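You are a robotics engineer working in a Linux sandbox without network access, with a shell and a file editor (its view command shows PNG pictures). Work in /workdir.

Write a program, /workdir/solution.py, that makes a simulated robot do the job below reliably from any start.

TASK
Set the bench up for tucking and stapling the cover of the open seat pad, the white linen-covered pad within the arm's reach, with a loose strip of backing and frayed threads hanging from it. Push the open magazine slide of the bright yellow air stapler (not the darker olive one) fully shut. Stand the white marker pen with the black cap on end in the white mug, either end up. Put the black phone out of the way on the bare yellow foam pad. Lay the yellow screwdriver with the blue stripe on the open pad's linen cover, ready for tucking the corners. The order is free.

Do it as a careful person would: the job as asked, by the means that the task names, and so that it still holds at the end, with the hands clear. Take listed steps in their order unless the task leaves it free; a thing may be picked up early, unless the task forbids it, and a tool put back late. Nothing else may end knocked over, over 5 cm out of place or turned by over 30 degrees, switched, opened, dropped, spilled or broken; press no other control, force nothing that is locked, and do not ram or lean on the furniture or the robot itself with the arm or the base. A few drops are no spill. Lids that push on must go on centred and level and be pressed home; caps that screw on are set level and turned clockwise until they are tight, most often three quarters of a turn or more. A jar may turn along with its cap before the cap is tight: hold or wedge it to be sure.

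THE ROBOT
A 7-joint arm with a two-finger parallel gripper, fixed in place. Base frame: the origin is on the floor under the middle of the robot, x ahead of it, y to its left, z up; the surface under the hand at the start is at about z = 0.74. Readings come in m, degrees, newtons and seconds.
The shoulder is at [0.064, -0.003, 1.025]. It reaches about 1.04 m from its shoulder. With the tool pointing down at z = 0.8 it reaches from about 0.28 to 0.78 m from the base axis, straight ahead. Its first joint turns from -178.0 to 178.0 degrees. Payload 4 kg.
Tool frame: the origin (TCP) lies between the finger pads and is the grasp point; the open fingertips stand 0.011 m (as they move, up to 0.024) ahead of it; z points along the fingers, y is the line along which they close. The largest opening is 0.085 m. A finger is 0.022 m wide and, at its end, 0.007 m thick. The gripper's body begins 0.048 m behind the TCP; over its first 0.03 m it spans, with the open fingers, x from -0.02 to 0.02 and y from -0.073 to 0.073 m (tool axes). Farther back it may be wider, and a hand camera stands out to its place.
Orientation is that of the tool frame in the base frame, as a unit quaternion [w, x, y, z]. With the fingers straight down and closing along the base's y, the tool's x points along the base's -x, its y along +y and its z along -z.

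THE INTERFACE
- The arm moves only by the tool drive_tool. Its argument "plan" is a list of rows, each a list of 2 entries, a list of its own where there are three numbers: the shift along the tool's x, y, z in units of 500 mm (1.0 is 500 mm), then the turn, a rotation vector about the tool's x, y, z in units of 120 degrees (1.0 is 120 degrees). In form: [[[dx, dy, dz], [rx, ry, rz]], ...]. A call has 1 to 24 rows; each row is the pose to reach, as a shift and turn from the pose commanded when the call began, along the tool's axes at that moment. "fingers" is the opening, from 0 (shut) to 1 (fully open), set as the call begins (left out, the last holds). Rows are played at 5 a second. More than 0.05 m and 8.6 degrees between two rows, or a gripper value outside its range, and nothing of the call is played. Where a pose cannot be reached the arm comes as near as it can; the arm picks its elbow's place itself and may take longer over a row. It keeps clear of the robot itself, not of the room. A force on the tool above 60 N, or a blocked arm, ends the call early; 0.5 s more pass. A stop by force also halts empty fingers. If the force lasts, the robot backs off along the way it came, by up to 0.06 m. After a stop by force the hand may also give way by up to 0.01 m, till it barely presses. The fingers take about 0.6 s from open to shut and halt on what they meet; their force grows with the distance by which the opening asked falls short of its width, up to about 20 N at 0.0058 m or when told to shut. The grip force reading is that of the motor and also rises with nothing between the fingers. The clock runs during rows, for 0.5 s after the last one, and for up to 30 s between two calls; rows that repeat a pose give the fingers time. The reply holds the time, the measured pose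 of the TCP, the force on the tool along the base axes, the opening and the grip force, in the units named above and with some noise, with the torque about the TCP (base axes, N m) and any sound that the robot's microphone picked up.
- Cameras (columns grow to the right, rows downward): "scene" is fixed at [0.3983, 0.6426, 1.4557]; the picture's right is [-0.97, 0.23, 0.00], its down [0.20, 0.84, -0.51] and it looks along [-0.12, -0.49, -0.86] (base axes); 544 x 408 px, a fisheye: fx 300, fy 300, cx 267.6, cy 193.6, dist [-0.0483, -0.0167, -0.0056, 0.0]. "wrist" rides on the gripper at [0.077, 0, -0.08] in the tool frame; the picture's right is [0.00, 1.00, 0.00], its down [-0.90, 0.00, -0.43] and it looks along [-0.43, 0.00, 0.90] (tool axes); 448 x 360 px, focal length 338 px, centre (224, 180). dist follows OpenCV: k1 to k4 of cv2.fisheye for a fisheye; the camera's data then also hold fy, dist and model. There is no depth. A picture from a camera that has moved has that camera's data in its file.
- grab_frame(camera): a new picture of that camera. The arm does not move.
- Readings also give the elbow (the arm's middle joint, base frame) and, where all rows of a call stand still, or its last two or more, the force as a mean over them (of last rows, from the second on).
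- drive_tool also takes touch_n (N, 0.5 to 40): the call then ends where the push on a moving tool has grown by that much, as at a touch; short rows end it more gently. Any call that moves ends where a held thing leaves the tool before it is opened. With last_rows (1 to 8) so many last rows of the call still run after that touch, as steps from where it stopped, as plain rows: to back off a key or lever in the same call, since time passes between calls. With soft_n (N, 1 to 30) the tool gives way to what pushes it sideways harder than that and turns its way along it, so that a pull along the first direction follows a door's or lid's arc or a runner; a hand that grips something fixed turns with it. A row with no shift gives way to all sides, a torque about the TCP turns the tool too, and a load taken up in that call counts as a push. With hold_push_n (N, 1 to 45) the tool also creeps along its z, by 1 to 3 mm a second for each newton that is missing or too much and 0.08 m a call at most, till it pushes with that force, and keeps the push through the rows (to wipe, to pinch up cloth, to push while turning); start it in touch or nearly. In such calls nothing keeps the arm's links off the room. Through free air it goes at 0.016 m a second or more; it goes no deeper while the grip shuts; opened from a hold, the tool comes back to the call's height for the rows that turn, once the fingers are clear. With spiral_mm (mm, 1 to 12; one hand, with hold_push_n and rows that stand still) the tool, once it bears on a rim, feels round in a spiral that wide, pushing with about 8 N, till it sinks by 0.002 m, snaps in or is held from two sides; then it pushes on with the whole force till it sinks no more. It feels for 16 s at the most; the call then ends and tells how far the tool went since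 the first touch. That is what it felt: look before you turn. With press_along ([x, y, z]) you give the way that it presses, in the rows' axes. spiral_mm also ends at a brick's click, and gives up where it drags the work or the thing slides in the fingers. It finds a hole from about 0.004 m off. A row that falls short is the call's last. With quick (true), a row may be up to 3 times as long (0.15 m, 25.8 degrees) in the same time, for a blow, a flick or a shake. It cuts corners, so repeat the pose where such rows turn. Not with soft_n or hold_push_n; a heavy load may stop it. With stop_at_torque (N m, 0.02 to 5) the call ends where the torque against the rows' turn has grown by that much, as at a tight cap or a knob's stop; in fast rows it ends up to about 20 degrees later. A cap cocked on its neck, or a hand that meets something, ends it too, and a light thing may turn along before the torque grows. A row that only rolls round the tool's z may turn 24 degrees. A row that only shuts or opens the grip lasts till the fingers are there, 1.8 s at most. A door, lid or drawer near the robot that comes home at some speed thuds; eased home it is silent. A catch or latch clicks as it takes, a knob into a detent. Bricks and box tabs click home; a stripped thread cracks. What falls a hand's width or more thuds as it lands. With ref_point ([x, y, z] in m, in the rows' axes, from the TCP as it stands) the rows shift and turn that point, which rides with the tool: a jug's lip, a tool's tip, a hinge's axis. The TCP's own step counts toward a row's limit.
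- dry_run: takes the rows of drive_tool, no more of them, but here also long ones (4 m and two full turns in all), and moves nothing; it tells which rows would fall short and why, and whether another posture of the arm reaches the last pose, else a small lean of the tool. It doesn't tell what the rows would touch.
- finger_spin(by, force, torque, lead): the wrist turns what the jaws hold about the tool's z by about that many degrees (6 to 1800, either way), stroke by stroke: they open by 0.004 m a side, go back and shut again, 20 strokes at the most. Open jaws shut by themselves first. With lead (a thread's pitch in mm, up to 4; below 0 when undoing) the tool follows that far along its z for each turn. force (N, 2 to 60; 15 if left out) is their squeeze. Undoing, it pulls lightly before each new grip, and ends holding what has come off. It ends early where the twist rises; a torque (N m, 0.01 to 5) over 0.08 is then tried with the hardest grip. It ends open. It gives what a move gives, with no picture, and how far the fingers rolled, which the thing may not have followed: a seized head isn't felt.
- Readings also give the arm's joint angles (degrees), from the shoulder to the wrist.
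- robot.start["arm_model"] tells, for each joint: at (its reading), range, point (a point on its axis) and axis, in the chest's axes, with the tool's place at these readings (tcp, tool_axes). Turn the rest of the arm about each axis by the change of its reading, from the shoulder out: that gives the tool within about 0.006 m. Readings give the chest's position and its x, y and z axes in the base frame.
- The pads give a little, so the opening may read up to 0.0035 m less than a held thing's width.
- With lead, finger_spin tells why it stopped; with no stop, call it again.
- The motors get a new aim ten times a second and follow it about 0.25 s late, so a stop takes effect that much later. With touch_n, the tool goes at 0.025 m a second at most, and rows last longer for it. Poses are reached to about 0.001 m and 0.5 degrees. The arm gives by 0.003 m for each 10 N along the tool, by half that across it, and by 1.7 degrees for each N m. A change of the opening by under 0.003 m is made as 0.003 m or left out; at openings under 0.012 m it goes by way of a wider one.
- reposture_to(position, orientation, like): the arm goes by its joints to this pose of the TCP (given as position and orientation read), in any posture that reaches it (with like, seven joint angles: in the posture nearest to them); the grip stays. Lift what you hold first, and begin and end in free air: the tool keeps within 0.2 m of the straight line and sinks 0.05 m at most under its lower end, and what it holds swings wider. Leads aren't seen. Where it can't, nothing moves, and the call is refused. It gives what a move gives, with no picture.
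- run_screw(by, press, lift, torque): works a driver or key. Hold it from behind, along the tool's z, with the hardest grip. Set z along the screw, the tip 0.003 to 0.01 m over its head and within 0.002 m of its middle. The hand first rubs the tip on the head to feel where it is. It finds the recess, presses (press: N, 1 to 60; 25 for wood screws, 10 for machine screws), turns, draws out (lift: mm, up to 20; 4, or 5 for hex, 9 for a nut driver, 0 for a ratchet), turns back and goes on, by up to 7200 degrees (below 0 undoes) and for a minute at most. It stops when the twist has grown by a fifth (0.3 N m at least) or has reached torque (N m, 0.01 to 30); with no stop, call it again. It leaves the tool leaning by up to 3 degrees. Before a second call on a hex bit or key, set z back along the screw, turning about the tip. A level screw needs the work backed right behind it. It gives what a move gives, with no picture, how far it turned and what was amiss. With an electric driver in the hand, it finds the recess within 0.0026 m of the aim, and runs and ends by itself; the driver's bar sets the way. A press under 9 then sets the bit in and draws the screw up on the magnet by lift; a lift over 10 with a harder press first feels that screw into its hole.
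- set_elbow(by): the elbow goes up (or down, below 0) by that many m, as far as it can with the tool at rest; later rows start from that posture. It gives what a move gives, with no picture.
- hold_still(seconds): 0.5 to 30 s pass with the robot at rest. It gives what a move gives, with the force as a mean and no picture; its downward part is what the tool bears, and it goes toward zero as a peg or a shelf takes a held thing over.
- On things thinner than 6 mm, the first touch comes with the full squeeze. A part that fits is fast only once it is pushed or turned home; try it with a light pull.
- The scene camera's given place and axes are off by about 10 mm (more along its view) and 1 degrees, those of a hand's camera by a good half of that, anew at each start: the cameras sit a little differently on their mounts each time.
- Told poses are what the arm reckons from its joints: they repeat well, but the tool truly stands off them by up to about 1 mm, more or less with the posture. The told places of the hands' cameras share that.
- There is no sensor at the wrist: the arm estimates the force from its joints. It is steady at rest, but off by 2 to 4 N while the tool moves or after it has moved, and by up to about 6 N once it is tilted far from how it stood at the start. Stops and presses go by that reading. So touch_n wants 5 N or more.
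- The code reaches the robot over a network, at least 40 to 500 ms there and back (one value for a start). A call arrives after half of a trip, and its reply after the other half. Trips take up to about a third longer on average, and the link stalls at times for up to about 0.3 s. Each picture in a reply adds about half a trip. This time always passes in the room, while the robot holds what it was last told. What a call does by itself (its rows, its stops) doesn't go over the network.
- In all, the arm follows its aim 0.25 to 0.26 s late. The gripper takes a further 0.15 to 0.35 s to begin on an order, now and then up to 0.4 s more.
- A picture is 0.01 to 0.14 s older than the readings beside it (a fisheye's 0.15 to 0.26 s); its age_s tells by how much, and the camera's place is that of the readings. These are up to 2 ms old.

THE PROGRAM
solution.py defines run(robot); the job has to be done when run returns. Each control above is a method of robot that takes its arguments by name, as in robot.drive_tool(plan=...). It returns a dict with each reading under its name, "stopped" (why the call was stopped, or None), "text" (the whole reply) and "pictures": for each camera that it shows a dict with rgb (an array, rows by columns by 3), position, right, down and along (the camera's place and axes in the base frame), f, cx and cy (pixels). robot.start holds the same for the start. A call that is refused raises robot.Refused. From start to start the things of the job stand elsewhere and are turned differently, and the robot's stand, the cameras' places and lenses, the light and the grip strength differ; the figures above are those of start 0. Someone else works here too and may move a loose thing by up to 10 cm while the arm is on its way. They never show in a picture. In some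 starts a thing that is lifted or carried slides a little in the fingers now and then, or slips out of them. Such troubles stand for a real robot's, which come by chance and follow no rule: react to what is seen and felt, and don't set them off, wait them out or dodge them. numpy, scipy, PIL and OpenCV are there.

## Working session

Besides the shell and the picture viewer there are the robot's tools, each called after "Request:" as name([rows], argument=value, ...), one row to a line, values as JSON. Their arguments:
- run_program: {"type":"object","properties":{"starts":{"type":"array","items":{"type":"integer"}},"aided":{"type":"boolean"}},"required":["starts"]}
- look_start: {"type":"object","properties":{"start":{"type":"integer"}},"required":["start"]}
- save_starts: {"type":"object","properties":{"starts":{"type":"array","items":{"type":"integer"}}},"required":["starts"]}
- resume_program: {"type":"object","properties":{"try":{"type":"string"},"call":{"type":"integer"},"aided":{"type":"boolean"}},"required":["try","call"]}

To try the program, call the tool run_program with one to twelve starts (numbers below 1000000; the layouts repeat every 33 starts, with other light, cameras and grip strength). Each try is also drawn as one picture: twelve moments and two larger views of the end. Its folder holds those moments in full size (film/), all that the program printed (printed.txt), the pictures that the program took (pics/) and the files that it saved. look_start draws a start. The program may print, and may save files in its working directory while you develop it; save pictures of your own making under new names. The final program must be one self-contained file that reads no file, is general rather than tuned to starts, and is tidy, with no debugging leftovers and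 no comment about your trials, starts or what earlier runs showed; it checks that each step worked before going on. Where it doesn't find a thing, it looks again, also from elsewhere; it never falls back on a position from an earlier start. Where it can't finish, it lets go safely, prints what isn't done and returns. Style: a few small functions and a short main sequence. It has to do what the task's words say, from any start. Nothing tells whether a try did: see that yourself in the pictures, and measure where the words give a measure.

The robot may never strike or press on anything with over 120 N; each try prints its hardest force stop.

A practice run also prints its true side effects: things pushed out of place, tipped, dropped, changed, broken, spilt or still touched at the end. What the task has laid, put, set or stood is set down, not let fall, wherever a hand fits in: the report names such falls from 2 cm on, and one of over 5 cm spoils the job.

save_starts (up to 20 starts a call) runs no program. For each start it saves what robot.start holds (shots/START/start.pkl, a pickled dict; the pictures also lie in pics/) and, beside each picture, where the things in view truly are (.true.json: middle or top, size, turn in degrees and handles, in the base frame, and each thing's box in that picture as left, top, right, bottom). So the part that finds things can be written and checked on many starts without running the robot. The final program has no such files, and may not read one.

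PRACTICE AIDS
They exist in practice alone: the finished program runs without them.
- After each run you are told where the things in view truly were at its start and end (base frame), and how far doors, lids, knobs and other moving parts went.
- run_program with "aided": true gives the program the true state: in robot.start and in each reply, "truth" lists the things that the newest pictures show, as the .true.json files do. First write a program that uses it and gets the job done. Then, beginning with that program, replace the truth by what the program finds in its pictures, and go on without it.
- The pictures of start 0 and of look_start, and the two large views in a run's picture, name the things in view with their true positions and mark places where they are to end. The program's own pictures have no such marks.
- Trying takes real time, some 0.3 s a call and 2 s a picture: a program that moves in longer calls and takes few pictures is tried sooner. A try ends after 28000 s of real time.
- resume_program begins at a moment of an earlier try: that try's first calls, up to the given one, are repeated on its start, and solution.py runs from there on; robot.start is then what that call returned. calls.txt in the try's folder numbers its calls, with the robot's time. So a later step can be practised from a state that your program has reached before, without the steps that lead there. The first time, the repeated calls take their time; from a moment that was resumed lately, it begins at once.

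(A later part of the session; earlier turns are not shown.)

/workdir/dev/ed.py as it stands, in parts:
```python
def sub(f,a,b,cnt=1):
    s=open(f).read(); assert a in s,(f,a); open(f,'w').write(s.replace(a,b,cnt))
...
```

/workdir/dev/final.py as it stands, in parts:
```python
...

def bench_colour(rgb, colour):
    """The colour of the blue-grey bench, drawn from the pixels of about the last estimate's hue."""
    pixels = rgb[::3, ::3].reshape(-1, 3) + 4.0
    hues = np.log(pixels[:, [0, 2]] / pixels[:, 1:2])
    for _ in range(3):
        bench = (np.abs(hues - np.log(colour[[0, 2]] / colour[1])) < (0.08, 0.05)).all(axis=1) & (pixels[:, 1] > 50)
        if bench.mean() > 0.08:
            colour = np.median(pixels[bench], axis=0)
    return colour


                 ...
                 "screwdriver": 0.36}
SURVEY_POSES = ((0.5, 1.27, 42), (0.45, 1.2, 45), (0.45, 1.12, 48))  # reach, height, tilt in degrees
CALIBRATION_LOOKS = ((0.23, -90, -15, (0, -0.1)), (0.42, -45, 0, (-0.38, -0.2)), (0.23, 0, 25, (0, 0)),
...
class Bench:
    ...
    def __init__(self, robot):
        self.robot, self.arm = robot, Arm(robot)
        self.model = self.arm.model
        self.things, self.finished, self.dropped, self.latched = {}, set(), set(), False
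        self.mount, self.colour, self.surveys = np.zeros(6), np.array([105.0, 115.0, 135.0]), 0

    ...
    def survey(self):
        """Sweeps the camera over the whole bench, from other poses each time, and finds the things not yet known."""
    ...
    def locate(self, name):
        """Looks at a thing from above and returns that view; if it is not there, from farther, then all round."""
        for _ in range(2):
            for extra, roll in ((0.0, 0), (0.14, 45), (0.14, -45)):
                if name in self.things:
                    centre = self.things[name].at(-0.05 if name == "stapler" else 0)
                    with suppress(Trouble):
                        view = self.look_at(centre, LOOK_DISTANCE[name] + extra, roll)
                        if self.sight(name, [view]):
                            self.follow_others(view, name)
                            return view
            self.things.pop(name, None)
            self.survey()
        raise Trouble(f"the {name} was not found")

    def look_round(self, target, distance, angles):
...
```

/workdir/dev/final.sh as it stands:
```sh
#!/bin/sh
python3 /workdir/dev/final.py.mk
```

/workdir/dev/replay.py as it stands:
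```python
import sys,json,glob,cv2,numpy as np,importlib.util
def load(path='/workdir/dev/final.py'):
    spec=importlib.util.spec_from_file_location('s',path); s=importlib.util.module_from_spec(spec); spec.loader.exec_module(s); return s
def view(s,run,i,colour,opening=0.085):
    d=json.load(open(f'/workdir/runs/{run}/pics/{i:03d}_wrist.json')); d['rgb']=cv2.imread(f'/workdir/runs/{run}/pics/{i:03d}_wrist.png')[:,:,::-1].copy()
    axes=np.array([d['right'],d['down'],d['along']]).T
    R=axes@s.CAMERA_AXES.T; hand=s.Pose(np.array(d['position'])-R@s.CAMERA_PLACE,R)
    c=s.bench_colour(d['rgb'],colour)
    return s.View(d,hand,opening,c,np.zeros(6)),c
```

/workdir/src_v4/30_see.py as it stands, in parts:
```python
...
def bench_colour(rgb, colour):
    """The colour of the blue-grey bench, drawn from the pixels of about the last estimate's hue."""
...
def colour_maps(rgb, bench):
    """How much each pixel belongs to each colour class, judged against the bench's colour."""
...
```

View /workdir/viz/a.png

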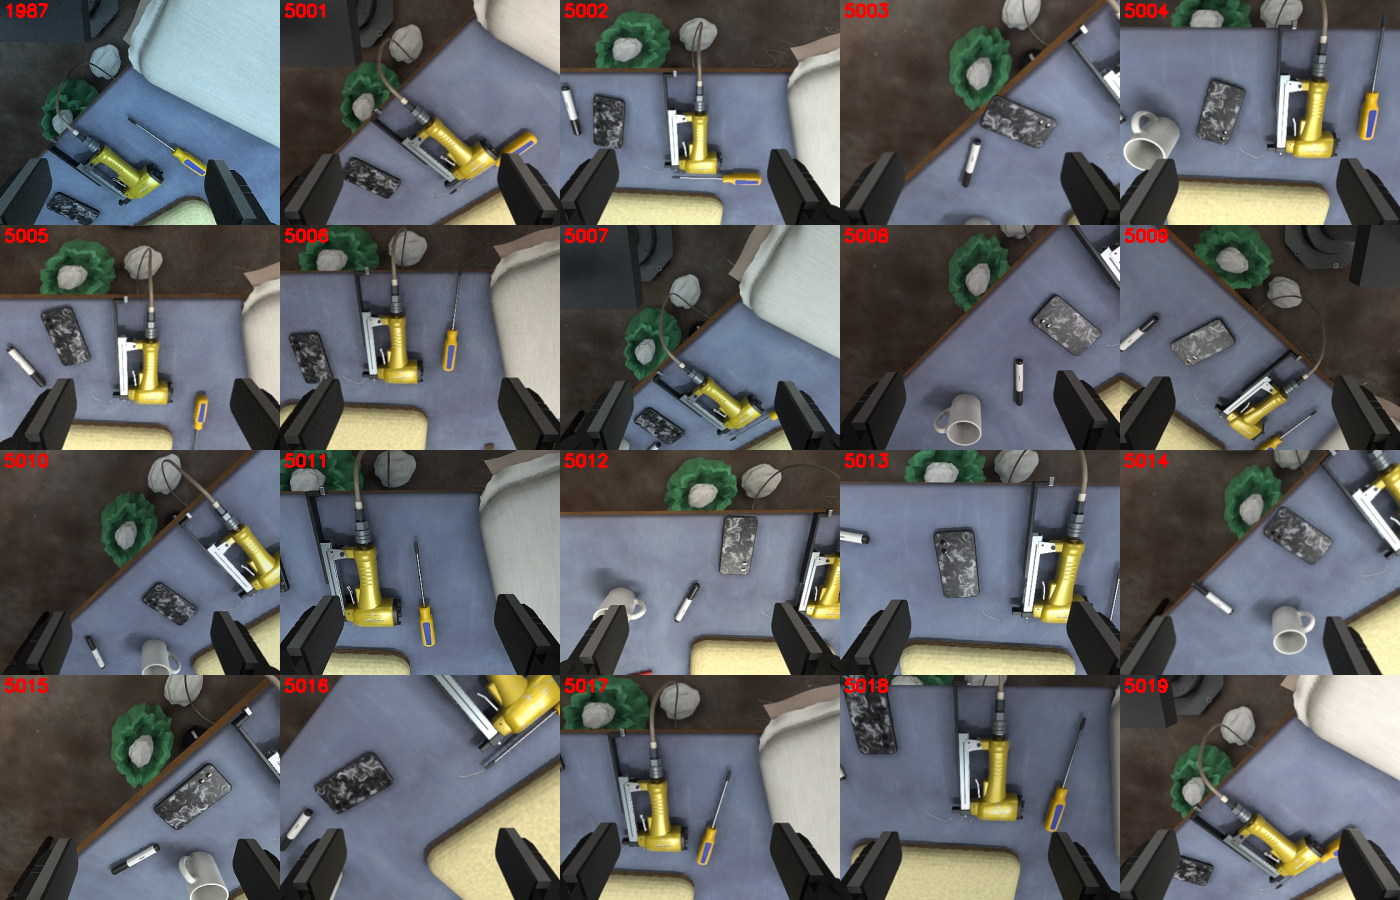

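```bash
cd /workdir; cat > dev/hues2.py <<'E'
import sys,pickle,cv2,numpy as np,glob
sys.path.insert(0,'dev')
from replay import load
s=load()
files=pickle.load(open('dev/firstpics.pkl','rb'))
def seed(rgb):
    px=rgb[::3,::3].reshape(-1,3)+4.0
    px=px[px[:,1]>50]
    b=px[:,2]/px[:,1]
    return np.median(px[b>=np.percentile(b,80)],axis=0)
rows=[]
for n,f in sorted(files.items()):
    rgb=cv2.imread(f)[:,:,::-1]
    a=s.bench_colour(rgb,np.array([105.,115,135])); c=s.bench_colour(rgb,seed(rgb))
    px=rgb[::3,::3].reshape(-1,3)+4.0; h=np.log(px[:,[0,2]]/px[:,1:2]); share=((np.abs(h-np.log(c[[0,2]]/c[1]))<(0.08,0.05)).all(axis=1)&(px[:,1]>50)).mean()
    rows.append((n,*np.log(c[[0,2]]/c[1]),c[1],share,np.abs(np.log(a/c)).max()))
R=np.array(rows)
for k,nm in ((1,'red'),(2,'blue'),(3,'G'),(4,'share'),(5,'diff')):
    o=np.argsort(R[:,k]); print(nm,[(int(R[i,0]),round(R[i,k],3)) for i in o[:5]],'...',round(np.median(R[:,k]),3),'...',[(int(R[i,0]),round(R[i,k],3)) for i in o[-6:]])
print(np.log(np.array([105,135])/115))
for run in ('036_start1987','036_start1990'):
    fs=sorted(glob.glob(f'runs/{run}/pics/*_wrist.png'),key=lambda f:int(f.split('/')[-1].split('_')[0]))[:16]
    c=None
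    for f in fs:
        rgb=cv2.imread(f)[:,:,::-1]; c=s.bench_colour(rgb,seed(rgb) if c is None else c); d=s.bench_colour(rgb,seed(rgb)); print(run,f[-13:],c,np.log(c[[0,2]]/c[1]).round(3),d)
E
python3 dev/hues2.py
```

```text
red [(1987, np.float64(-0.266)), (113, np.float64(-0.161)), (5007, np.float64(-0.136)), (32, np.float64(-0.13)), (132, np.float64(-0.124))] ... -0.071 ... [(5008, np.float64(-0.028)), (1, np.float64(-0.026)), (10, np.float64(-0.02)), (1001, np.float64(-0.017)), (116, np.float64(-0.015)), (67, np.float64(-0.007))]
blue [(25, np.float64(0.108)), (163, np.float64(0.11)), (35, np.float64(0.111)), (67, np.float64(0.112)), (3, np.float64(0.112))] ... 0.146 ... [(23, np.float64(0.19)), (2, np.float64(0.191)), (5011, np.float64(0.191)), (104, np.float64(0.191)), (32, np.float64(0.198)), (1987, np.float64(0.255))]
G [(39, np.float64(87.0)), (42, np.float64(88.0)), (101, np.float64(95.0)), (1031, np.float64(95.0)), (1984, np.float64(96.0))] ... 119.0 ... [(138, np.float64(142.0)), (5012, np.float64(143.0)), (1010, np.float64(143.0)), (5019, np.float64(144.0)), (35, np.float64(145.0)), (182, np.float64(146.0))]
share [(15, np.float64(0.196)), (8, np.float64(0.209)), (1983, np.float64(0.215)), (5007, np.float64(0.238)), (67, np.float64(0.242))] ... 0.401 ... [(5018, np.float64(0.575)), (1019, np.float64(0.576)), (167, np.float64(0.577)), (47, np.float64(0.591)), (144, np.float64(0.622)), (104, np.float64(0.655))]
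diff [(0, np.float64(0.0)), (1, np.float64(0.0)), (2, np.float64(0.0)), (3, np.float64(0.0)), (4, np.float64(0.0))] ... 0.0 ... [(157, np.float64(0.007)), (44, np.float64(0.008)), (1013, np.float64(0.008)), (18, np.float64(0.009)), (1987, np.float64(0.17)), (67, np.float64(0.244))]
[-0.09097178  0.16034265]
036_start1987 000_wrist.png [ 95. 124. 160.] [-0.266  0.255] [ 95. 124. 160.]
036_start1987 004_wrist.png [ 89. 117. 151.] [-0.274  0.255] [ 89. 117. 151.]
036_start1987 007_wrist.png [ 91. 119. 154.] [-0.268  0.258] [ 91. 119. 154.]
036_start1987 011_wrist.png [ 85. 111. 144.] [-0.267  0.26 ] [ 85. 111. 144.]
036_start1987 014_wrist.png [ 78. 103. 133.] [-0.278  0.256] [ 78. 103. 133.]
036_start1987 018_wrist.png [ 80. 105. 135.] [-0.272  0.251] [ 80. 105. 135.]
036_start1987 021_wrist.png [ 80. 105. 135.] [-0.272  0.251] [66. 69. 68.]
036_start1987 025_wrist.png [ 96. 126. 162.] [-0.272  0.251] [ 96. 126. 162.]
036_start1987 028_wrist.png [ 91. 119. 154.] [-0.268  0.258] [ 91. 119. 154.]
036_start1987 032_wrist.png [ 81. 107. 138.] [-0.278  0.254] [ 81. 107. 138.]
036_start1987 038_wrist.png [ 85. 112. 144.] [-0.276  0.251] [ 85. 112. 144.]
036_start1987 043_wrist.png [ 85. 112. 144.] [-0.276  0.251] [64. 68. 66.]
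036_start1987 075_wrist.png [ 96. 126. 163.] [-0.272  0.257] [ 96. 126. 163.]
036_start1987 078_wrist.png [ 91. 119. 155.] [-0.268  0.264] [ 91. 119. 155.]
036_start1987 082_wrist.png [ 85. 112. 145.] [-0.276  0.258] [ 85. 112. 145.]
036_start1987 085_wrist.png [ 82. 108. 140.] [-0.275  0.26 ] [ 82. 108. 140.]
036_start1990 000_wrist.png [124. 130. 150.] [-0.047  0.143] [124. 130. 150.]
036_start1990 004_wrist.png [113. 118. 137.] [-0.043  0.149] [113. 118. 137.]
036_start1990 007_wrist.png [101. 106. 123.] [-0.048  0.149] [101. 106. 123.]
036_start1990 011_wrist.png [107. 113. 130.] [-0.055  0.14 ] [107. 113. 130.]
036_start1990 014_wrist.png [107. 113. 129.] [-0.055  0.132] [107. 113. 129.]
036_start1990 018_wrist.png [103. 108. 124.] [-0.047  0.138] [103. 108. 124.]
036_start1990 022_wrist.png [103. 108. 124.] [-0.047  0.138] [79. 66. 58.]
036_start1990 027_wrist.png [107. 111. 129.] [-0.037  0.15 ] [107. 111. 129.]
036_start1990 032_wrist.png [105. 110. 127.] [-0.047  0.144] [105. 110. 127.]
036_start1990 037_wrist.png [103. 107. 123.] [-0.038  0.139] [103. 107. 123.]
036_start1990 042_wrist.png [ 98. 103. 118.] [-0.05   0.136] [ 98. 103. 118.]
036_start1990 048_wrist.png [102. 106. 122.] [-0.038  0.141] [102. 106. 122.]
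036_start1990 053_wrist.png [105. 110. 127.] [-0.047  0.144] [105. 110. 127.]
036_start1990 059_wrist.png [109. 114. 132.] [-0.045  0.147] [109. 114. 132.]
036_start1990 063_wrist.png [107. 112. 130.] [-0.046  0.149] [107. 112. 130.]
036_start1990 072_wrist.png [ 94.  97. 112.] [-0.031  0.144] [ 94.  97. 112.]
```

```bash
cd /workdir; cat > dev/hues3.py <<'E'
import sys,pickle,cv2,numpy as np,glob
sys.path.insert(0,'dev')
from replay import load
s=load()
files=pickle.load(open('dev/firstpics.pkl','rb'))
def seed(rgb):
    px=rgb[::3,::3].reshape(-1,3)+4.0
    px=px[px[:,1]>50]
    b=px[:,2]/px[:,1]
    return np.median(px[b>=np.percentile(b,80)],axis=0)
PAL={'bench':(200,120,60),'neutral':(110,110,110),'white':(255,255,255),'black':(0,0,0),'foam':(160,240,240),'yellow':(0,170,220),'bright':(0,255,255),'blue':(255,0,0)}
def paint(rgb,c):
    m=s.colour_maps(rgb,c); out=np.zeros(rgb.shape,np.float32); out[:]=(120,0,120)
    for k,v in PAL.items():
        a=m[k][...,None]*(k!='blue' or m[k][...,None]>0.4); out=out*(1-a)+a*np.array(v)
    return out.astype(np.uint8)
if __name__=='__main__':
    rgb=cv2.imread(files[67])[:,:,::-1]; print(s.bench_colour(rgb,np.array([105.,115,135])),s.bench_colour(rgb,seed(rgb)))
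    tiles=[]
    c=None
    for f in [f'runs/036_start1987/pics/{i:03d}_wrist.png' for i in (0,4,7,11,14)]+[files[67]]:
        rgb=cv2.imread(f)[:,:,::-1].copy(); c=s.bench_colour(rgb,seed(rgb))
        tiles.append(np.hstack([rgb[:,:,::-1],paint(rgb,c)]))
    cv2.imwrite('viz/a.png',np.vstack([np.hstack(tiles[i:i+2]) for i in (0,2,4)]))
E
python3 dev/hues3.py
```

```text
[105. 115. 135.] [134. 135. 151.]
```

View /workdir/viz/a.png

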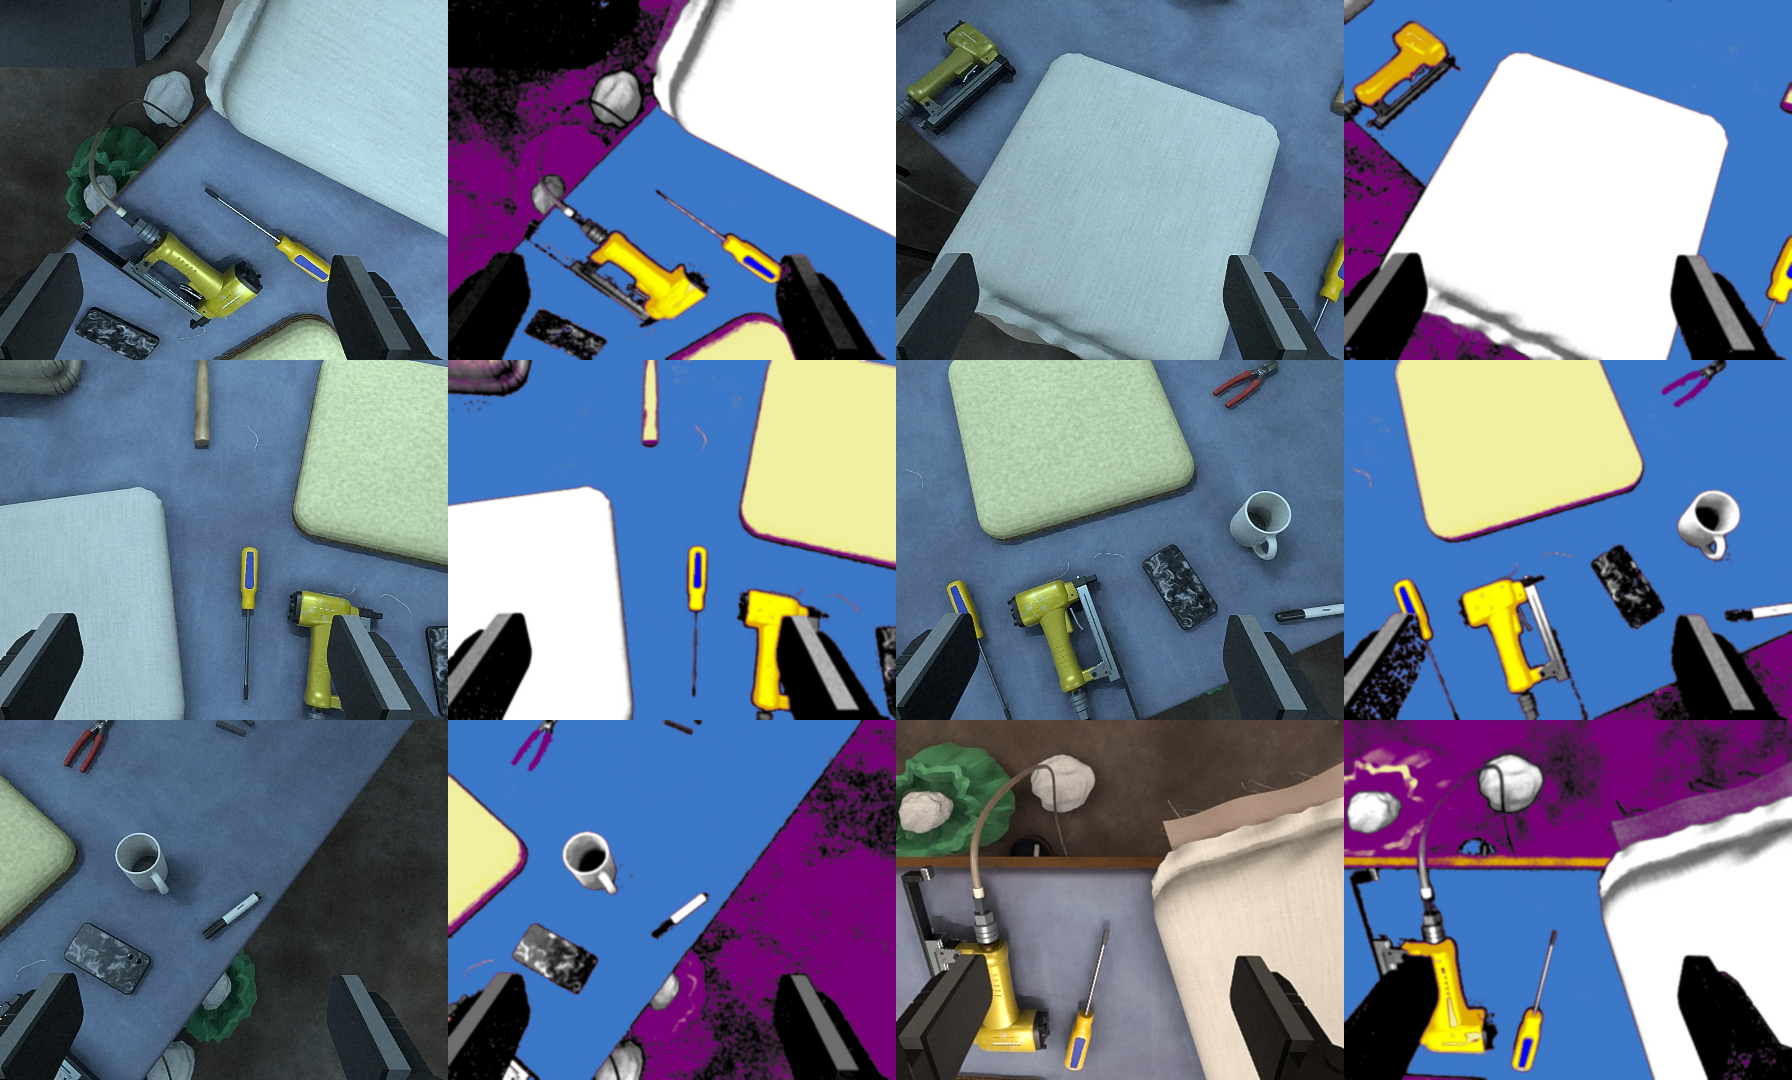

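```bash
cd /workdir; cat dev/ed.py; python3 - <<'E'
import sys; sys.path.insert(0,'dev')
from ed import *
sub(S,'''def bench_colour(rgb, colour):
    """The colour of the blue-grey bench, drawn from the pixels of about the last estimate's hue."""
    pixels = rgb[::3, ::3].reshape(-1, 3) + 4.0
    hues = np.log(pixels[:, [0, 2]] / pixels[:, 1:2])
    for _ in range(3):
        bench = (np.abs(hues - np.log(colour[[0, 2]] / colour[1])) < (0.08, 0.05)).all(axis=1) & (pixels[:, 1] > 50)
''','''def bench_colour(rgb, colour):
    """The colour of the blue-grey bench, from the pixels of about the last estimate's hue or, at first, the bluest."""
    pixels = rgb[::3, ::3].reshape(-1, 3) + 4.0
    hues, lit = np.log(pixels[:, [0, 2]] / pixels[:, 1:2]), pixels[:, 1] > 0.55 * pixels[:, 1].mean()
    if colour is None:
        colour = np.median(pixels[lit & (hues[:, 1] >= np.percentile(hues[lit, 1], 80))], axis=0)
    for _ in range(3):
        bench = lit & (np.abs(hues - np.log(colour[[0, 2]] / colour[1])) < (0.08, 0.05)).all(axis=1)
''')
sub(T,'''np.zeros(6), np.array([105.0, 115.0, 135.0]), 0''','''np.zeros(6), None, 0''')
sub(T,'''            self.things.pop(name, None)
            self.survey()
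        raise''','''            self.things.pop(name, None)
            if self.surveys < MOST_SURVEYS:
                self.survey()
        raise''')
sub(T,'''SURVEY_POSES = (''','''MOST_SURVEYS = 15
SURVEY_POSES = (''')
E
cp dev/final.py dev/old_v4.py; sh dev/final.sh; python3 dev/lint.py; diff dev/final.py dev/final_v4.py
```

```text
def sub(f,a,b,cnt=1):
    s=open(f).read(); assert a in s,(f,a); open(f,'w').write(s.replace(a,b,cnt))
def between(f,a,b,new):
    s=open(f).read(); i=s.index(a); j=s.index(b,i) if b else len(s); open(f,'w').write(s[:i]+new+s[j:])
H,A,S,P,T,J=('/workdir/src/'+n+'.py' for n in ('10_head','20_arm','30_see','40_plan','45_track','50_jobs'))
unused ['run']
undefined []
494c494
<     """The colour of the blue-grey bench, from the pixels of about the last estimate's hue or, at first, the bluest."""
---
>     """The colour of the blue-grey bench, drawn from the pixels of about the last estimate's hue."""
496,498c496
<     hues, lit = np.log(pixels[:, [0, 2]] / pixels[:, 1:2]), pixels[:, 1] > 0.55 * pixels[:, 1].mean()
<     if colour is None:
<         colour = np.median(pixels[lit & (hues[:, 1] >= np.percentile(hues[lit, 1], 80))], axis=0)
---
>     hues = np.log(pixels[:, [0, 2]] / pixels[:, 1:2])
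500c498
<         bench = lit & (np.abs(hues - np.log(colour[[0, 2]] / colour[1])) < (0.08, 0.05)).all(axis=1)
---
>         bench = (np.abs(hues - np.log(colour[[0, 2]] / colour[1])) < (0.08, 0.05)).all(axis=1) & (pixels[:, 1] > 50)
1009d1006
< MOST_SURVEYS = 15
1022c1019
<         self.mount, self.colour, self.surveys = np.zeros(6), None, 0
---
>         self.mount, self.colour, self.surveys = np.zeros(6), np.array([105.0, 115.0, 135.0]), 0
1102,1103c1099
<             if self.surveys < MOST_SURVEYS:
<                 self.survey()
---
>             self.survey()
```

Request:
save_starts(starts=[5020,5021,5022,5023,5024,5025,5026,5027,5028,5029,5030,5031,5032,5033,5034,5035,5036,5037,5038,5039])

```text
shots/5020: start.pkl, pics/000_scene.true.json, pics/000_wrist.true.json
shots/5021: start.pkl, pics/000_scene.true.json, pics/000_wrist.true.json
shots/5022: start.pkl, pics/000_scene.true.json, pics/000_wrist.true.json
shots/5023: start.pkl, pics/000_scene.true.json, pics/000_wrist.true.json
shots/5024: start.pkl, pics/000_scene.true.json, pics/000_wrist.true.json
shots/5025: start.pkl, pics/000_scene.true.json, pics/000_wrist.true.json
shots/5026: start.pkl, pics/000_scene.true.json, pics/000_wrist.true.json
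shots/5027: start.pkl, pics/000_scene.true.json, pics/000_wrist.true.json
shots/5028: start.pkl, pics/000_scene.true.json, pics/000_wrist.true.json
shots/5029: start.pkl, pics/000_scene.true.json, pics/000_wrist.true.json
shots/5030: start.pkl, pics/000_scene.true.json, pics/000_wrist.true.json
shots/5031: start.pkl, pics/000_scene.true.json, pics/000_wrist.true.json
shots/5032: start.pkl, pics/000_scene.true.json, pics/000_wrist.true.json
shots/5033: start.pkl, pics/000_scene.true.json, pics/000_wrist.true.json
shots/5034: start.pkl, pics/000_scene.true.json, pics/000_wrist.true.json
shots/5035: start.pkl, pics/000_scene.true.json, pics/000_wrist.true.json
shots/5036: start.pkl, pics/000_scene.true.json, pics/000_wrist.true.json
shots/5037: start.pkl, pics/000_scene.true.json, pics/000_wrist.true.json
shots/5038: start.pkl, pics/000_scene.true.json, pics/000_wrist.true.json
shots/5039: start.pkl, pics/000_scene.true.json, pics/000_wrist.true.json
```

Request:
save_starts(starts=[5040,5041,5042,5043,5044,5045,5046,5047,5048,5049,5050,5051,5052,5053,5054,5055,5056,5057,5058,5059])

```text
shots/5040: start.pkl, pics/000_scene.true.json, pics/000_wrist.true.json
shots/5041: start.pkl, pics/000_scene.true.json, pics/000_wrist.true.json
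shots/5042: start.pkl, pics/000_scene.true.json, pics/000_wrist.true.json
shots/5043: start.pkl, pics/000_scene.true.json, pics/000_wrist.true.json
shots/5044: start.pkl, pics/000_scene.true.json, pics/000_wrist.true.json
shots/5045: start.pkl, pics/000_scene.true.json, pics/000_wrist.true.json
shots/5046: start.pkl, pics/000_scene.true.json, pics/000_wrist.true.json
shots/5047: start.pkl, pics/000_scene.true.json, pics/000_wrist.true.json
shots/5048: start.pkl, pics/000_scene.true.json, pics/000_wrist.true.json
shots/5049: start.pkl, pics/000_scene.true.json, pics/000_wrist.true.json
shots/5050: start.pkl, pics/000_scene.true.json, pics/000_wrist.true.json
shots/5051: start.pkl, pics/000_scene.true.json, pics/000_wrist.true.json
shots/5052: start.pkl, pics/000_scene.true.json, pics/000_wrist.true.json
shots/5053: start.pkl, pics/000_scene.true.json, pics/000_wrist.true.json
shots/5054: start.pkl, pics/000_scene.true.json, pics/000_wrist.true.json
shots/5055: start.pkl, pics/000_scene.true.json, pics/000_wrist.true.json
shots/5056: start.pkl, pics/000_scene.true.json, pics/000_wrist.true.json
shots/5057: start.pkl, pics/000_scene.true.json, pics/000_wrist.true.json
shots/5058: start.pkl, pics/000_scene.true.json, pics/000_wrist.true.json
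shots/5059: start.pkl, pics/000_scene.true.json, pics/000_wrist.true.json
```

Request:
save_starts(starts=[5060,5061,5062,5063,5064,5065,5066,5067,5068,5069,5070,5071,5072,5073,5074,5075,5076,5077,5078,5079])

```text
shots/5060: start.pkl, pics/000_scene.true.json, pics/000_wrist.true.json
shots/5061: start.pkl, pics/000_scene.true.json, pics/000_wrist.true.json
shots/5062: start.pkl, pics/000_scene.true.json, pics/000_wrist.true.json
shots/5063: start.pkl, pics/000_scene.true.json, pics/000_wrist.true.json
shots/5064: start.pkl, pics/000_scene.true.json, pics/000_wrist.true.json
shots/5065: start.pkl, pics/000_scene.true.json, pics/000_wrist.true.json
shots/5066: start.pkl, pics/000_scene.true.json, pics/000_wrist.true.json
shots/5067: start.pkl, pics/000_scene.true.json, pics/000_wrist.true.json
shots/5068: start.pkl, pics/000_scene.true.json, pics/000_wrist.true.json
shots/5069: start.pkl, pics/000_scene.true.json, pics/000_wrist.true.json
shots/5070: start.pkl, pics/000_scene.true.json, pics/000_wrist.true.json
shots/5071: start.pkl, pics/000_scene.true.json, pics/000_wrist.true.json
shots/5072: start.pkl, pics/000_scene.true.json, pics/000_wrist.true.json
shots/5073: start.pkl, pics/000_scene.true.json, pics/000_wrist.true.json
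shots/5074: start.pkl, pics/000_scene.true.json, pics/000_wrist.true.json
shots/5075: start.pkl, pics/000_scene.true.json, pics/000_wrist.true.json
shots/5076: start.pkl, pics/000_scene.true.json, pics/000_wrist.true.json
shots/5077: start.pkl, pics/000_scene.true.json, pics/000_wrist.true.json
shots/5078: start.pkl, pics/000_scene.true.json, pics/000_wrist.true.json
shots/5079: start.pkl, pics/000_scene.true.json, pics/000_wrist.true.json
```

Request:
save_starts(starts=[5080,5081,5082,5083,5084,5085,5086,5087,5088,5089,5090,5091,5092,5093,5094,5095,5096,5097,5098,5099])

```text
shots/5080: start.pkl, pics/000_scene.true.json, pics/000_wrist.true.json
shots/5081: start.pkl, pics/000_scene.true.json, pics/000_wrist.true.json
shots/5082: start.pkl, pics/000_scene.true.json, pics/000_wrist.true.json
shots/5083: start.pkl, pics/000_scene.true.json, pics/000_wrist.true.json
shots/5084: start.pkl, pics/000_scene.true.json, pics/000_wrist.true.json
shots/5085: start.pkl, pics/000_scene.true.json, pics/000_wrist.true.json
shots/5086: start.pkl, pics/000_scene.true.json, pics/000_wrist.true.json
shots/5087: start.pkl, pics/000_scene.true.json, pics/000_wrist.true.json
shots/5088: start.pkl, pics/000_scene.true.json, pics/000_wrist.true.json
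shots/5089: start.pkl, pics/000_scene.true.json, pics/000_wrist.true.json
shots/5090: start.pkl, pics/000_scene.true.json, pics/000_wrist.true.json
shots/5091: start.pkl, pics/000_scene.true.json, pics/000_wrist.true.json
shots/5092: start.pkl, pics/000_scene.true.json, pics/000_wrist.true.json
shots/5093: start.pkl, pics/000_scene.true.json, pics/000_wrist.true.json
shots/5094: start.pkl, pics/000_scene.true.json, pics/000_wrist.true.json
shots/5095: start.pkl, pics/000_scene.true.json, pics/000_wrist.true.json
shots/5096: start.pkl, pics/000_scene.true.json, pics/000_wrist.true.json
shots/5097: start.pkl, pics/000_scene.true.json, pics/000_wrist.true.json
shots/5098: start.pkl, pics/000_scene.true.json, pics/000_wrist.true.json
shots/5099: start.pkl, pics/000_scene.true.json, pics/000_wrist.true.json
```

Request:
save_starts(starts=[5100,5101,5102,5103,5104,5105,5106,5107,5108,5109,5110,5111,5112,5113,5114,5115,5116,5117,5118,5119])

```text
shots/5100: start.pkl, pics/000_scene.true.json, pics/000_wrist.true.json
shots/5101: start.pkl, pics/000_scene.true.json, pics/000_wrist.true.json
shots/5102: start.pkl, pics/000_scene.true.json, pics/000_wrist.true.json
shots/5103: start.pkl, pics/000_scene.true.json, pics/000_wrist.true.json
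shots/5104: start.pkl, pics/000_scene.true.json, pics/000_wrist.true.json
shots/5105: start.pkl, pics/000_scene.true.json, pics/000_wrist.true.json
shots/5106: start.pkl, pics/000_scene.true.json, pics/000_wrist.true.json
shots/5107: start.pkl, pics/000_scene.true.json, pics/000_wrist.true.json
shots/5108: start.pkl, pics/000_scene.true.json, pics/000_wrist.true.json
shots/5109: start.pkl, pics/000_scene.true.json, pics/000_wrist.true.json
shots/5110: start.pkl, pics/000_scene.true.json, pics/000_wrist.true.json
shots/5111: start.pkl, pics/000_scene.true.json, pics/000_wrist.true.json
shots/5112: start.pkl, pics/000_scene.true.json, pics/000_wrist.true.json
shots/5113: start.pkl, pics/000_scene.true.json, pics/000_wrist.true.json
shots/5114: start.pkl, pics/000_scene.true.json, pics/000_wrist.true.json
shots/5115: start.pkl, pics/000_scene.true.json, pics/000_wrist.true.json
shots/5116: start.pkl, pics/000_scene.true.json, pics/000_wrist.true.json
shots/5117: start.pkl, pics/000_scene.true.json, pics/000_wrist.true.json
shots/5118: start.pkl, pics/000_scene.true.json, pics/000_wrist.true.json
shots/5119: start.pkl, pics/000_scene.true.json, pics/000_wrist.true.json
```

Request:
save_starts(starts=[5120,5121,5122,5123,5124,5125,5126,5127,5128,5129,5130,5131,5132,5133,5134,5135,5136,5137,5138,5139])

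```text
shots/5120: start.pkl, pics/000_scene.true.json, pics/000_wrist.true.json
shots/5121: start.pkl, pics/000_scene.true.json, pics/000_wrist.true.json
shots/5122: start.pkl, pics/000_scene.true.json, pics/000_wrist.true.json
shots/5123: start.pkl, pics/000_scene.true.json, pics/000_wrist.true.json
shots/5124: start.pkl, pics/000_scene.true.json, pics/000_wrist.true.json
shots/5125: start.pkl, pics/000_scene.true.json, pics/000_wrist.true.json
shots/5126: start.pkl, pics/000_scene.true.json, pics/000_wrist.true.json
shots/5127: start.pkl, pics/000_scene.true.json, pics/000_wrist.true.json
shots/5128: start.pkl, pics/000_scene.true.json, pics/000_wrist.true.json
shots/5129: start.pkl, pics/000_scene.true.json, pics/000_wrist.true.json
shots/5130: start.pkl, pics/000_scene.true.json, pics/000_wrist.true.json
shots/5131: start.pkl, pics/000_scene.true.json, pics/000_wrist.true.json
shots/5132: start.pkl, pics/000_scene.true.json, pics/000_wrist.true.json
shots/5133: start.pkl, pics/000_scene.true.json, pics/000_wrist.true.json
shots/5134: start.pkl, pics/000_scene.true.json, pics/000_wrist.true.json
shots/5135: start.pkl, pics/000_scene.true.json, pics/000_wrist.true.json
shots/5136: start.pkl, pics/000_scene.true.json, pics/000_wrist.true.json
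shots/5137: start.pkl, pics/000_scene.true.json, pics/000_wrist.true.json
shots/5138: start.pkl, pics/000_scene.true.json, pics/000_wrist.true.json
shots/5139: start.pkl, pics/000_scene.true.json, pics/000_wrist.true.json
```

Request:
save_starts(starts=[5140,5141,5142,5143,5144,5145,5146,5147,5148,5149,5150,5151,5152,5153,5154,5155,5156,5157,5158,5159])

```text
shots/5140: start.pkl, pics/000_scene.true.json, pics/000_wrist.true.json
shots/5141: start.pkl, pics/000_scene.true.json, pics/000_wrist.true.json
shots/5142: start.pkl, pics/000_scene.true.json, pics/000_wrist.true.json
shots/5143: start.pkl, pics/000_scene.true.json, pics/000_wrist.true.json
shots/5144: start.pkl, pics/000_scene.true.json, pics/000_wrist.true.json
shots/5145: start.pkl, pics/000_scene.true.json, pics/000_wrist.true.json
shots/5146: start.pkl, pics/000_scene.true.json, pics/000_wrist.true.json
shots/5147: start.pkl, pics/000_scene.true.json, pics/000_wrist.true.json
shots/5148: start.pkl, pics/000_scene.true.json, pics/000_wrist.true.json
shots/5149: start.pkl, pics/000_scene.true.json, pics/000_wrist.true.json
shots/5150: start.pkl, pics/000_scene.true.json, pics/000_wrist.true.json
shots/5151: start.pkl, pics/000_scene.true.json, pics/000_wrist.true.json
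shots/5152: start.pkl, pics/000_scene.true.json, pics/000_wrist.true.json
shots/5153: start.pkl, pics/000_scene.true.json, pics/000_wrist.true.json
shots/5154: start.pkl, pics/000_scene.true.json, pics/000_wrist.true.json
shots/5155: start.pkl, pics/000_scene.true.json, pics/000_wrist.true.json
shots/5156: start.pkl, pics/000_scene.true.json, pics/000_wrist.true.json
shots/5157: start.pkl, pics/000_scene.true.json, pics/000_wrist.true.json
shots/5158: start.pkl, pics/000_scene.true.json, pics/000_wrist.true.json
shots/5159: start.pkl, pics/000_scene.true.json, pics/000_wrist.true.json
```

Request:
save_starts(starts=[5160,5161,5162,5163,5164,5165,5166,5167,5168,5169,5170,5171,5172,5173,5174,5175,5176,5177,5178,5179])

```text
shots/5160: start.pkl, pics/000_scene.true.json, pics/000_wrist.true.json
shots/5161: start.pkl, pics/000_scene.true.json, pics/000_wrist.true.json
shots/5162: start.pkl, pics/000_scene.true.json, pics/000_wrist.true.json
shots/5163: start.pkl, pics/000_scene.true.json, pics/000_wrist.true.json
shots/5164: start.pkl, pics/000_scene.true.json, pics/000_wrist.true.json
shots/5165: start.pkl, pics/000_scene.true.json, pics/000_wrist.true.json
shots/5166: start.pkl, pics/000_scene.true.json, pics/000_wrist.true.json
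shots/5167: start.pkl, pics/000_scene.true.json, pics/000_wrist.true.json
shots/5168: start.pkl, pics/000_scene.true.json, pics/000_wrist.true.json
shots/5169: start.pkl, pics/000_scene.true.json, pics/000_wrist.true.json
shots/5170: start.pkl, pics/000_scene.true.json, pics/000_wrist.true.json
shots/5171: start.pkl, pics/000_scene.true.json, pics/000_wrist.true.json
shots/5172: start.pkl, pics/000_scene.true.json, pics/000_wrist.true.json
shots/5173: start.pkl, pics/000_scene.true.json, pics/000_wrist.true.json
shots/5174: start.pkl, pics/000_scene.true.json, pics/000_wrist.true.json
shots/5175: start.pkl, pics/000_scene.true.json, pics/000_wrist.true.json
shots/5176: start.pkl, pics/000_scene.true.json, pics/000_wrist.true.json
shots/5177: start.pkl, pics/000_scene.true.json, pics/000_wrist.true.json
shots/5178: start.pkl, pics/000_scene.true.json, pics/000_wrist.true.json
shots/5179: start.pkl, pics/000_scene.true.json, pics/000_wrist.true.json
```

Request:
save_starts(starts=[5180,5181,5182,5183,5184,5185,5186,5187,5188,5189,5190,5191,5192,5193,5194,5195,5196,5197,5198,5199])

```text
shots/5180: start.pkl, pics/000_scene.true.json, pics/000_wrist.true.json
shots/5181: start.pkl, pics/000_scene.true.json, pics/000_wrist.true.json
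shots/5182: start.pkl, pics/000_scene.true.json, pics/000_wrist.true.json
shots/5183: start.pkl, pics/000_scene.true.json, pics/000_wrist.true.json
shots/5184: start.pkl, pics/000_scene.true.json, pics/000_wrist.true.json
shots/5185: start.pkl, pics/000_scene.true.json, pics/000_wrist.true.json
shots/5186: start.pkl, pics/000_scene.true.json, pics/000_wrist.true.json
shots/5187: start.pkl, pics/000_scene.true.json, pics/000_wrist.true.json
shots/5188: start.pkl, pics/000_scene.true.json, pics/000_wrist.true.json
shots/5189: start.pkl, pics/000_scene.true.json, pics/000_wrist.true.json
shots/5190: start.pkl, pics/000_scene.true.json, pics/000_wrist.true.json
shots/5191: start.pkl, pics/000_scene.true.json, pics/000_wrist.true.json
shots/5192: start.pkl, pics/000_scene.true.json, pics/000_wrist.true.json
shots/5193: start.pkl, pics/000_scene.true.json, pics/000_wrist.true.json
shots/5194: start.pkl, pics/000_scene.true.json, pics/000_wrist.true.json
shots/5195: start.pkl, pics/000_scene.true.json, pics/000_wrist.true.json
shots/5196: start.pkl, pics/000_scene.true.json, pics/000_wrist.true.json
shots/5197: start.pkl, pics/000_scene.true.json, pics/000_wrist.true.json
shots/5198: start.pkl, pics/000_scene.true.json, pics/000_wrist.true.json
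shots/5199: start.pkl, pics/000_scene.true.json, pics/000_wrist.true.json
```

```bash
cd /workdir; cat > dev/hues4.py <<'E'
import sys,pickle,cv2,numpy as np,glob,re
sys.path.insert(0,'dev')
from replay import load
s=load()
files={}
for f in glob.glob('runs/*/pics/000_wrist.png')+glob.glob('shots/*/pics/000_wrist.png'):
    files[int(re.search(r'(\d+)/pics',f).group(1))]=f
pickle.dump(files,open('dev/firstpics.pkl','wb'))
rows=[]
for n,f in sorted(files.items()):
    rgb=cv2.imread(f)[:,:,::-1].copy()
    c=s.bench_colour(rgb,None)
    h=np.log((rgb[...,[0,2]]+4.)/(rgb[...,1:2]+4.)); m=((np.abs(cv2.blur(h,(5,5))-np.log(c[[0,2]]/c[1]))<(0.08,0.05)).all(axis=2)&(rgb[...,1]>50))
    inner=cv2.erode(np.uint8(m),np.ones((7,7)))>0
    g=rgb[...,1].astype(np.float32); noise=np.median(np.abs(g-cv2.blur(g,(3,3)))[inner])*1.48
    hn=np.std((h[...,1]-cv2.blur(h[...,1],(7,7)))[inner])
    gx=np.hypot(cv2.Sobel(g,-1,1,0),cv2.Sobel(g,-1,0,1)); gb=cv2.GaussianBlur(g,(0,0),2); gy=np.hypot(cv2.Sobel(gb,-1,1,0),cv2.Sobel(gb,-1,0,1))
    sharp=np.percentile(gx,99)/np.percentile(gy,99)
    rows.append((n,*np.log(c[[0,2]]/c[1]),c[1],m.mean(),noise,hn,sharp,(rgb.max(axis=2)>=254).mean()))
R=np.array(rows); print(len(R)); ext=[]
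for k,nm in enumerate('red blue G share noise huenoise sharp clipped'.split(),1):
    o=np.argsort(R[:,k]); f=lambda I:' '.join('%d:%.3f'%(R[i,0],R[i,k]) for i in I)
    print(nm,f(o[:5]),'| %.3f |'%np.median(R[:,k]),f(o[-5:]))
E
python3 dev/hues4.py
```

```text
309
red 1987:-0.266 113:-0.161 5196:-0.140 5169:-0.138 5007:-0.136 | -0.068 | 116:-0.008 67:-0.007 5040:-0.007 5197:0.000 5062:0.031
blue 5151:0.088 5062:0.097 5182:0.102 5097:0.103 3:0.105 | 0.147 | 104:0.191 32:0.200 5023:0.203 5163:0.221 1987:0.261
G 5196:46.000 39:87.000 42:88.000 5054:92.000 5072:93.000 | 119.000 | 5122:150.000 5060:153.000 5094:155.000 5027:161.000 5102:168.000
share 5196:0.011 5060:0.131 5162:0.181 15:0.193 5074:0.198 | 0.406 | 5128:0.590 5033:0.599 144:0.611 5113:0.646 104:0.650
noise 5196:0.493 13:0.493 101:0.658 104:0.658 161:0.658 | 1.151 | 5154:2.138 158:2.138 176:2.138 5074:2.302 139:2.302
huenoise 5060:0.004 5003:0.004 182:0.004 5026:0.005 5165:0.005 | 0.008 | 5063:0.014 40:0.015 5145:0.016 5154:0.016 5029:0.017
sharp 5014:1.644 5196:1.649 173:1.670 5097:1.703 161:1.710 | 2.214 | 1996:2.920 5011:2.925 5150:2.930 1:2.953 5186:3.005
clipped 5196:0.000 104:0.000 101:0.000 66:0.000 11:0.000 | 0.001 | 54:0.047 2001:0.052 5185:0.061 7:0.062 5094:0.117
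```

```bash
cd /workdir; cat > dev/hues5.py <<'E'
import sys,pickle,cv2,numpy as np
sys.path.insert(0,'dev')
from hues3 import paint,s,files
tiles=[]
for n in map(int,sys.argv[1:]):
    rgb=cv2.imread(files[n])[:,:,::-1].copy(); c=s.bench_colour(rgb,None); print(n,c)
    t=np.hstack([rgb[:,:,::-1],paint(rgb,c)]); t=cv2.resize(t,None,fx=0.8,fy=0.8,interpolation=cv2.INTER_AREA); cv2.putText(t,str(n),(4,18),0,0.6,(0,0,255),2); tiles.append(t)
cv2.imwrite('viz/a.png',np.vstack([np.hstack(tiles[i:i+2]) for i in range(0,len(tiles),2)]))
E
python3 dev/hues5.py 5196 5062 5102 5094 5060 5163 5029 5151
```

```text
5196 [40. 46. 55.]
5062 [131. 127. 140.]
5102 [155. 168. 195.]
5094 [141. 155. 181.]
5060 [142. 153. 177.]
5163 [106. 121. 151.]
5029 [ 92.  96. 111.]
5151 [116. 119. 130.]
```

View /workdir/viz/a.png

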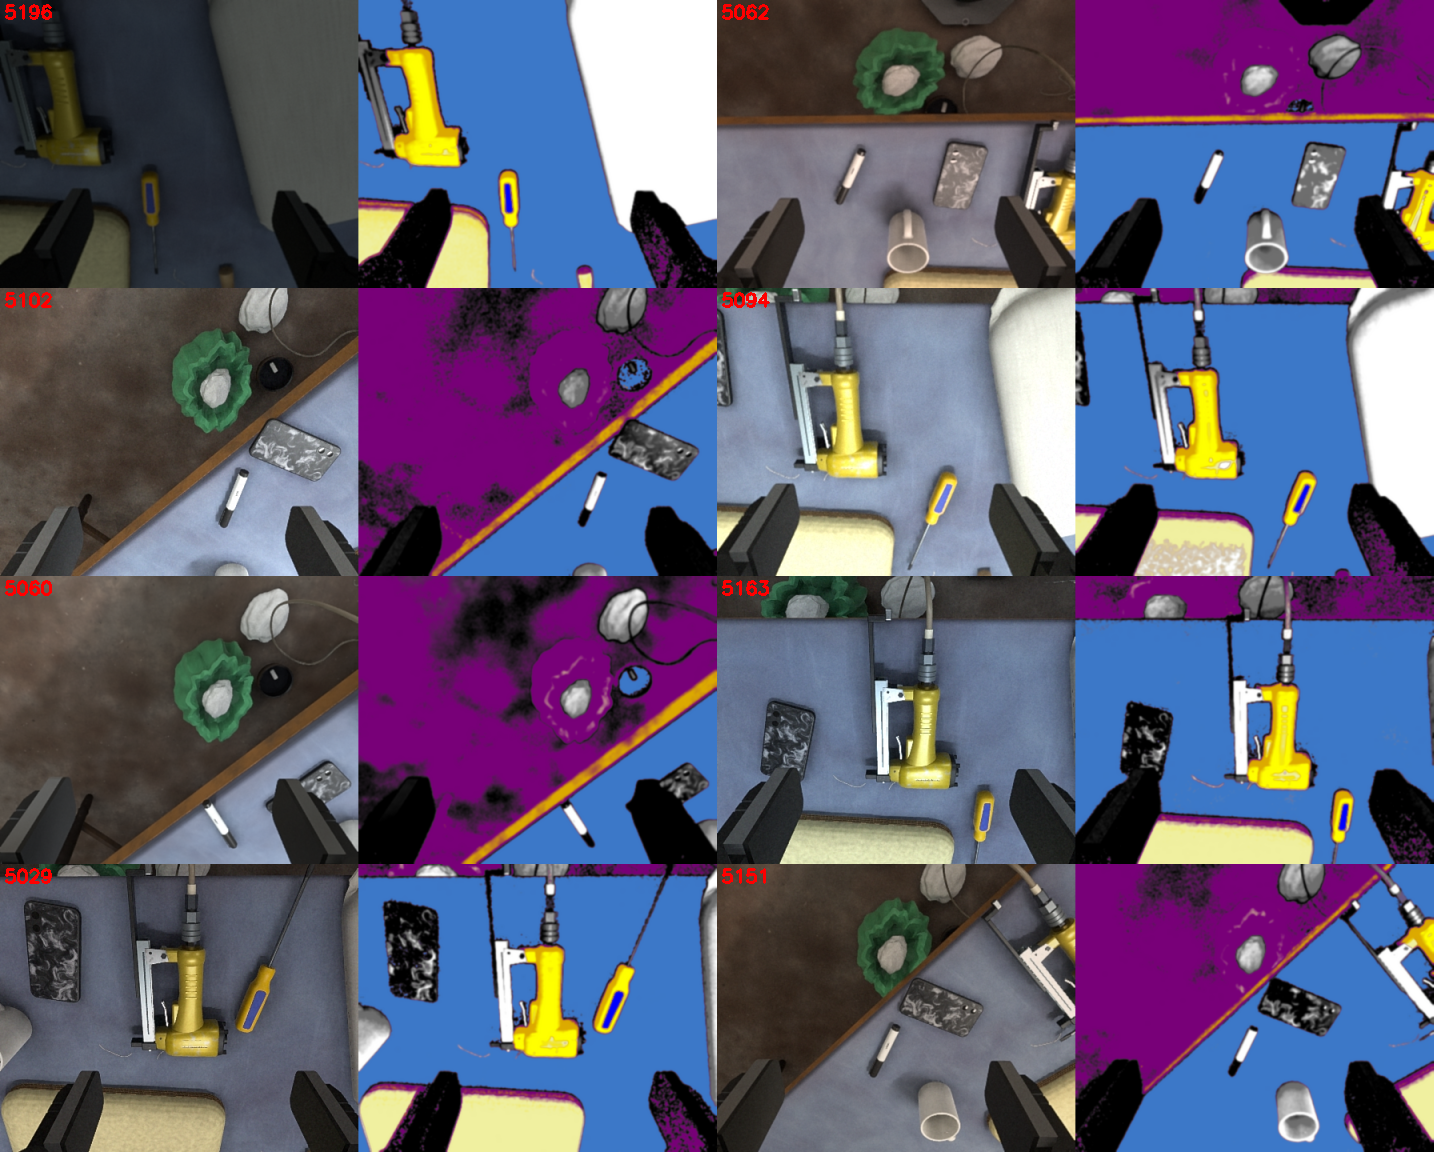

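```bash
cd /workdir; grep -n "debug_shot" -A12 src/dev.py | head -40; cat dev/final.sh dev/mk.sh; cat dev/surveyset.py; grep -n "view_of\|\.look()" src/[1-5]*.py
```

```text
9:def debug_shot(tag,reply,bench):
10-    SHOTS.append(dict(tag=tag,pic=reply['pictures']['wrist'],truth=reply.get('truth'),pose=tuple(bench.arm.pose),opening=bench.arm.opening,clock=bench.arm.reading['clock'],mount=bench.mount,colour=bench.colour,things={k:tuple(v) for k,v in bench.things.items()}))
11-    debug('  shot',len(SHOTS)-1,tag)
12-    if reply.get('truth'):
13-        new=from_truth(reply['truth'])
14-        for n,p in new.items():
15-            if n in TRUTH and n!='slide' and TRUTH[n].distance(p)>0.004: debug('  TRUE MOVE',n,np.round(TRUTH[n],3),np.round(p,3))
16-        TRUTH.update(new)
17-def debug_true_gap():
18-    t=[t for t in SHOTS[-1]['truth'] or [] if t['name']=='yellow air stapler magazine slide']
19-    return t and t[0]['now']
20-def debug_sight(bench,name,matches,least):
21-    ms=sorted((m for m in matches if m.seen>least),reverse=True)
#!/bin/sh
python3 /workdir/dev/final.py.mk
#!/bin/sh
D="${1:-dict()}"
cd /workdir && cat src/10_head.py src/20_arm.py src/30_see.py src/40_plan.py src/45_track.py src/50_jobs.py src/aided.py src/dev.py | sed "s/__DROPS__/$D/" > dev/lib.py
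cat dev/lib.py src/dev_tail.py > solution.py
import sys,glob,pickle,re; sys.path.insert(0,'/workdir/dev')
from replay import *
s=load(); ns=dict(np=np,rad=s.rad,heading=s.heading,Spot=s.Spot,SLIDE_SHUT_U=s.SLIDE_SHUT_U,SLIDE_V=s.SLIDE_V); exec(open('/workdir/src/aided.py').read(),ns)
T={}; sets={}
for f in sorted(glob.glob('/workdir/runs/*/shots.pkl')):
    run=f.split('/')[-2]; n=int(run.split('start')[1]); S=pickle.load(open(f,'rb'))
    sv=[x for x in S if x['tag'] in('survey/run','run/run')][:7]
    if not sv or S[0]['tag'] not in('survey/run','run/run') or S[0]['clock']>30: continue
    for x in sv[::-1]:
        if x['truth']:
            for k,v in ns['from_truth'](x['truth']).items(): T.setdefault(n%33,{})[k]=tuple(v)
    if len(sv)>=6: sets[n]=[(x['pic'],x['pose'],x['opening']) for x in sv]
for r in sorted(glob.glob('/workdir/runs/03*_start*')):
    run=r.split('/')[-1]; n=int(run.split('start')[1]); L=[]
    for f in sorted(glob.glob(r+'/pics/*_wrist.png'))[:7]:
        d=json.load(open(f[:-3]+'json')); d['rgb']=cv2.imread(f)[:,:,::-1].copy()
        R=np.array([d['right'],d['down'],d['along']]).T@s.CAMERA_AXES.T
        L.append((d,(np.array(d['position'])-R@s.CAMERA_PLACE,R),0.085))
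    sets[n]=L
print(len(sets),len(T),[k for k in range(33) if len(T.get(k,{}))<8])
pickle.dump((sets,T),open('/workdir/dev/surveys.pkl','wb'))
src/45_track.py:23:    def view_of(self, reply):
src/45_track.py:31:        return self.view_of(self.arm.call(self.robot.grab_frame, camera="wrist"))
src/45_track.py:36:        return self.look()
src/45_track.py:67:        view, before = self.look(), self.things[name]
src/45_track.py:80:        views = [] if self.surveys else [self.view_of(self.robot.start)]
src/45_track.py:85:                views.append(self.look())
src/50_jobs.py:105:    view = bench.look()
src/50_jobs.py:194:        if slide_gap(bench.look(), stapler) < min(gap, 0.05) - 0.02:
```

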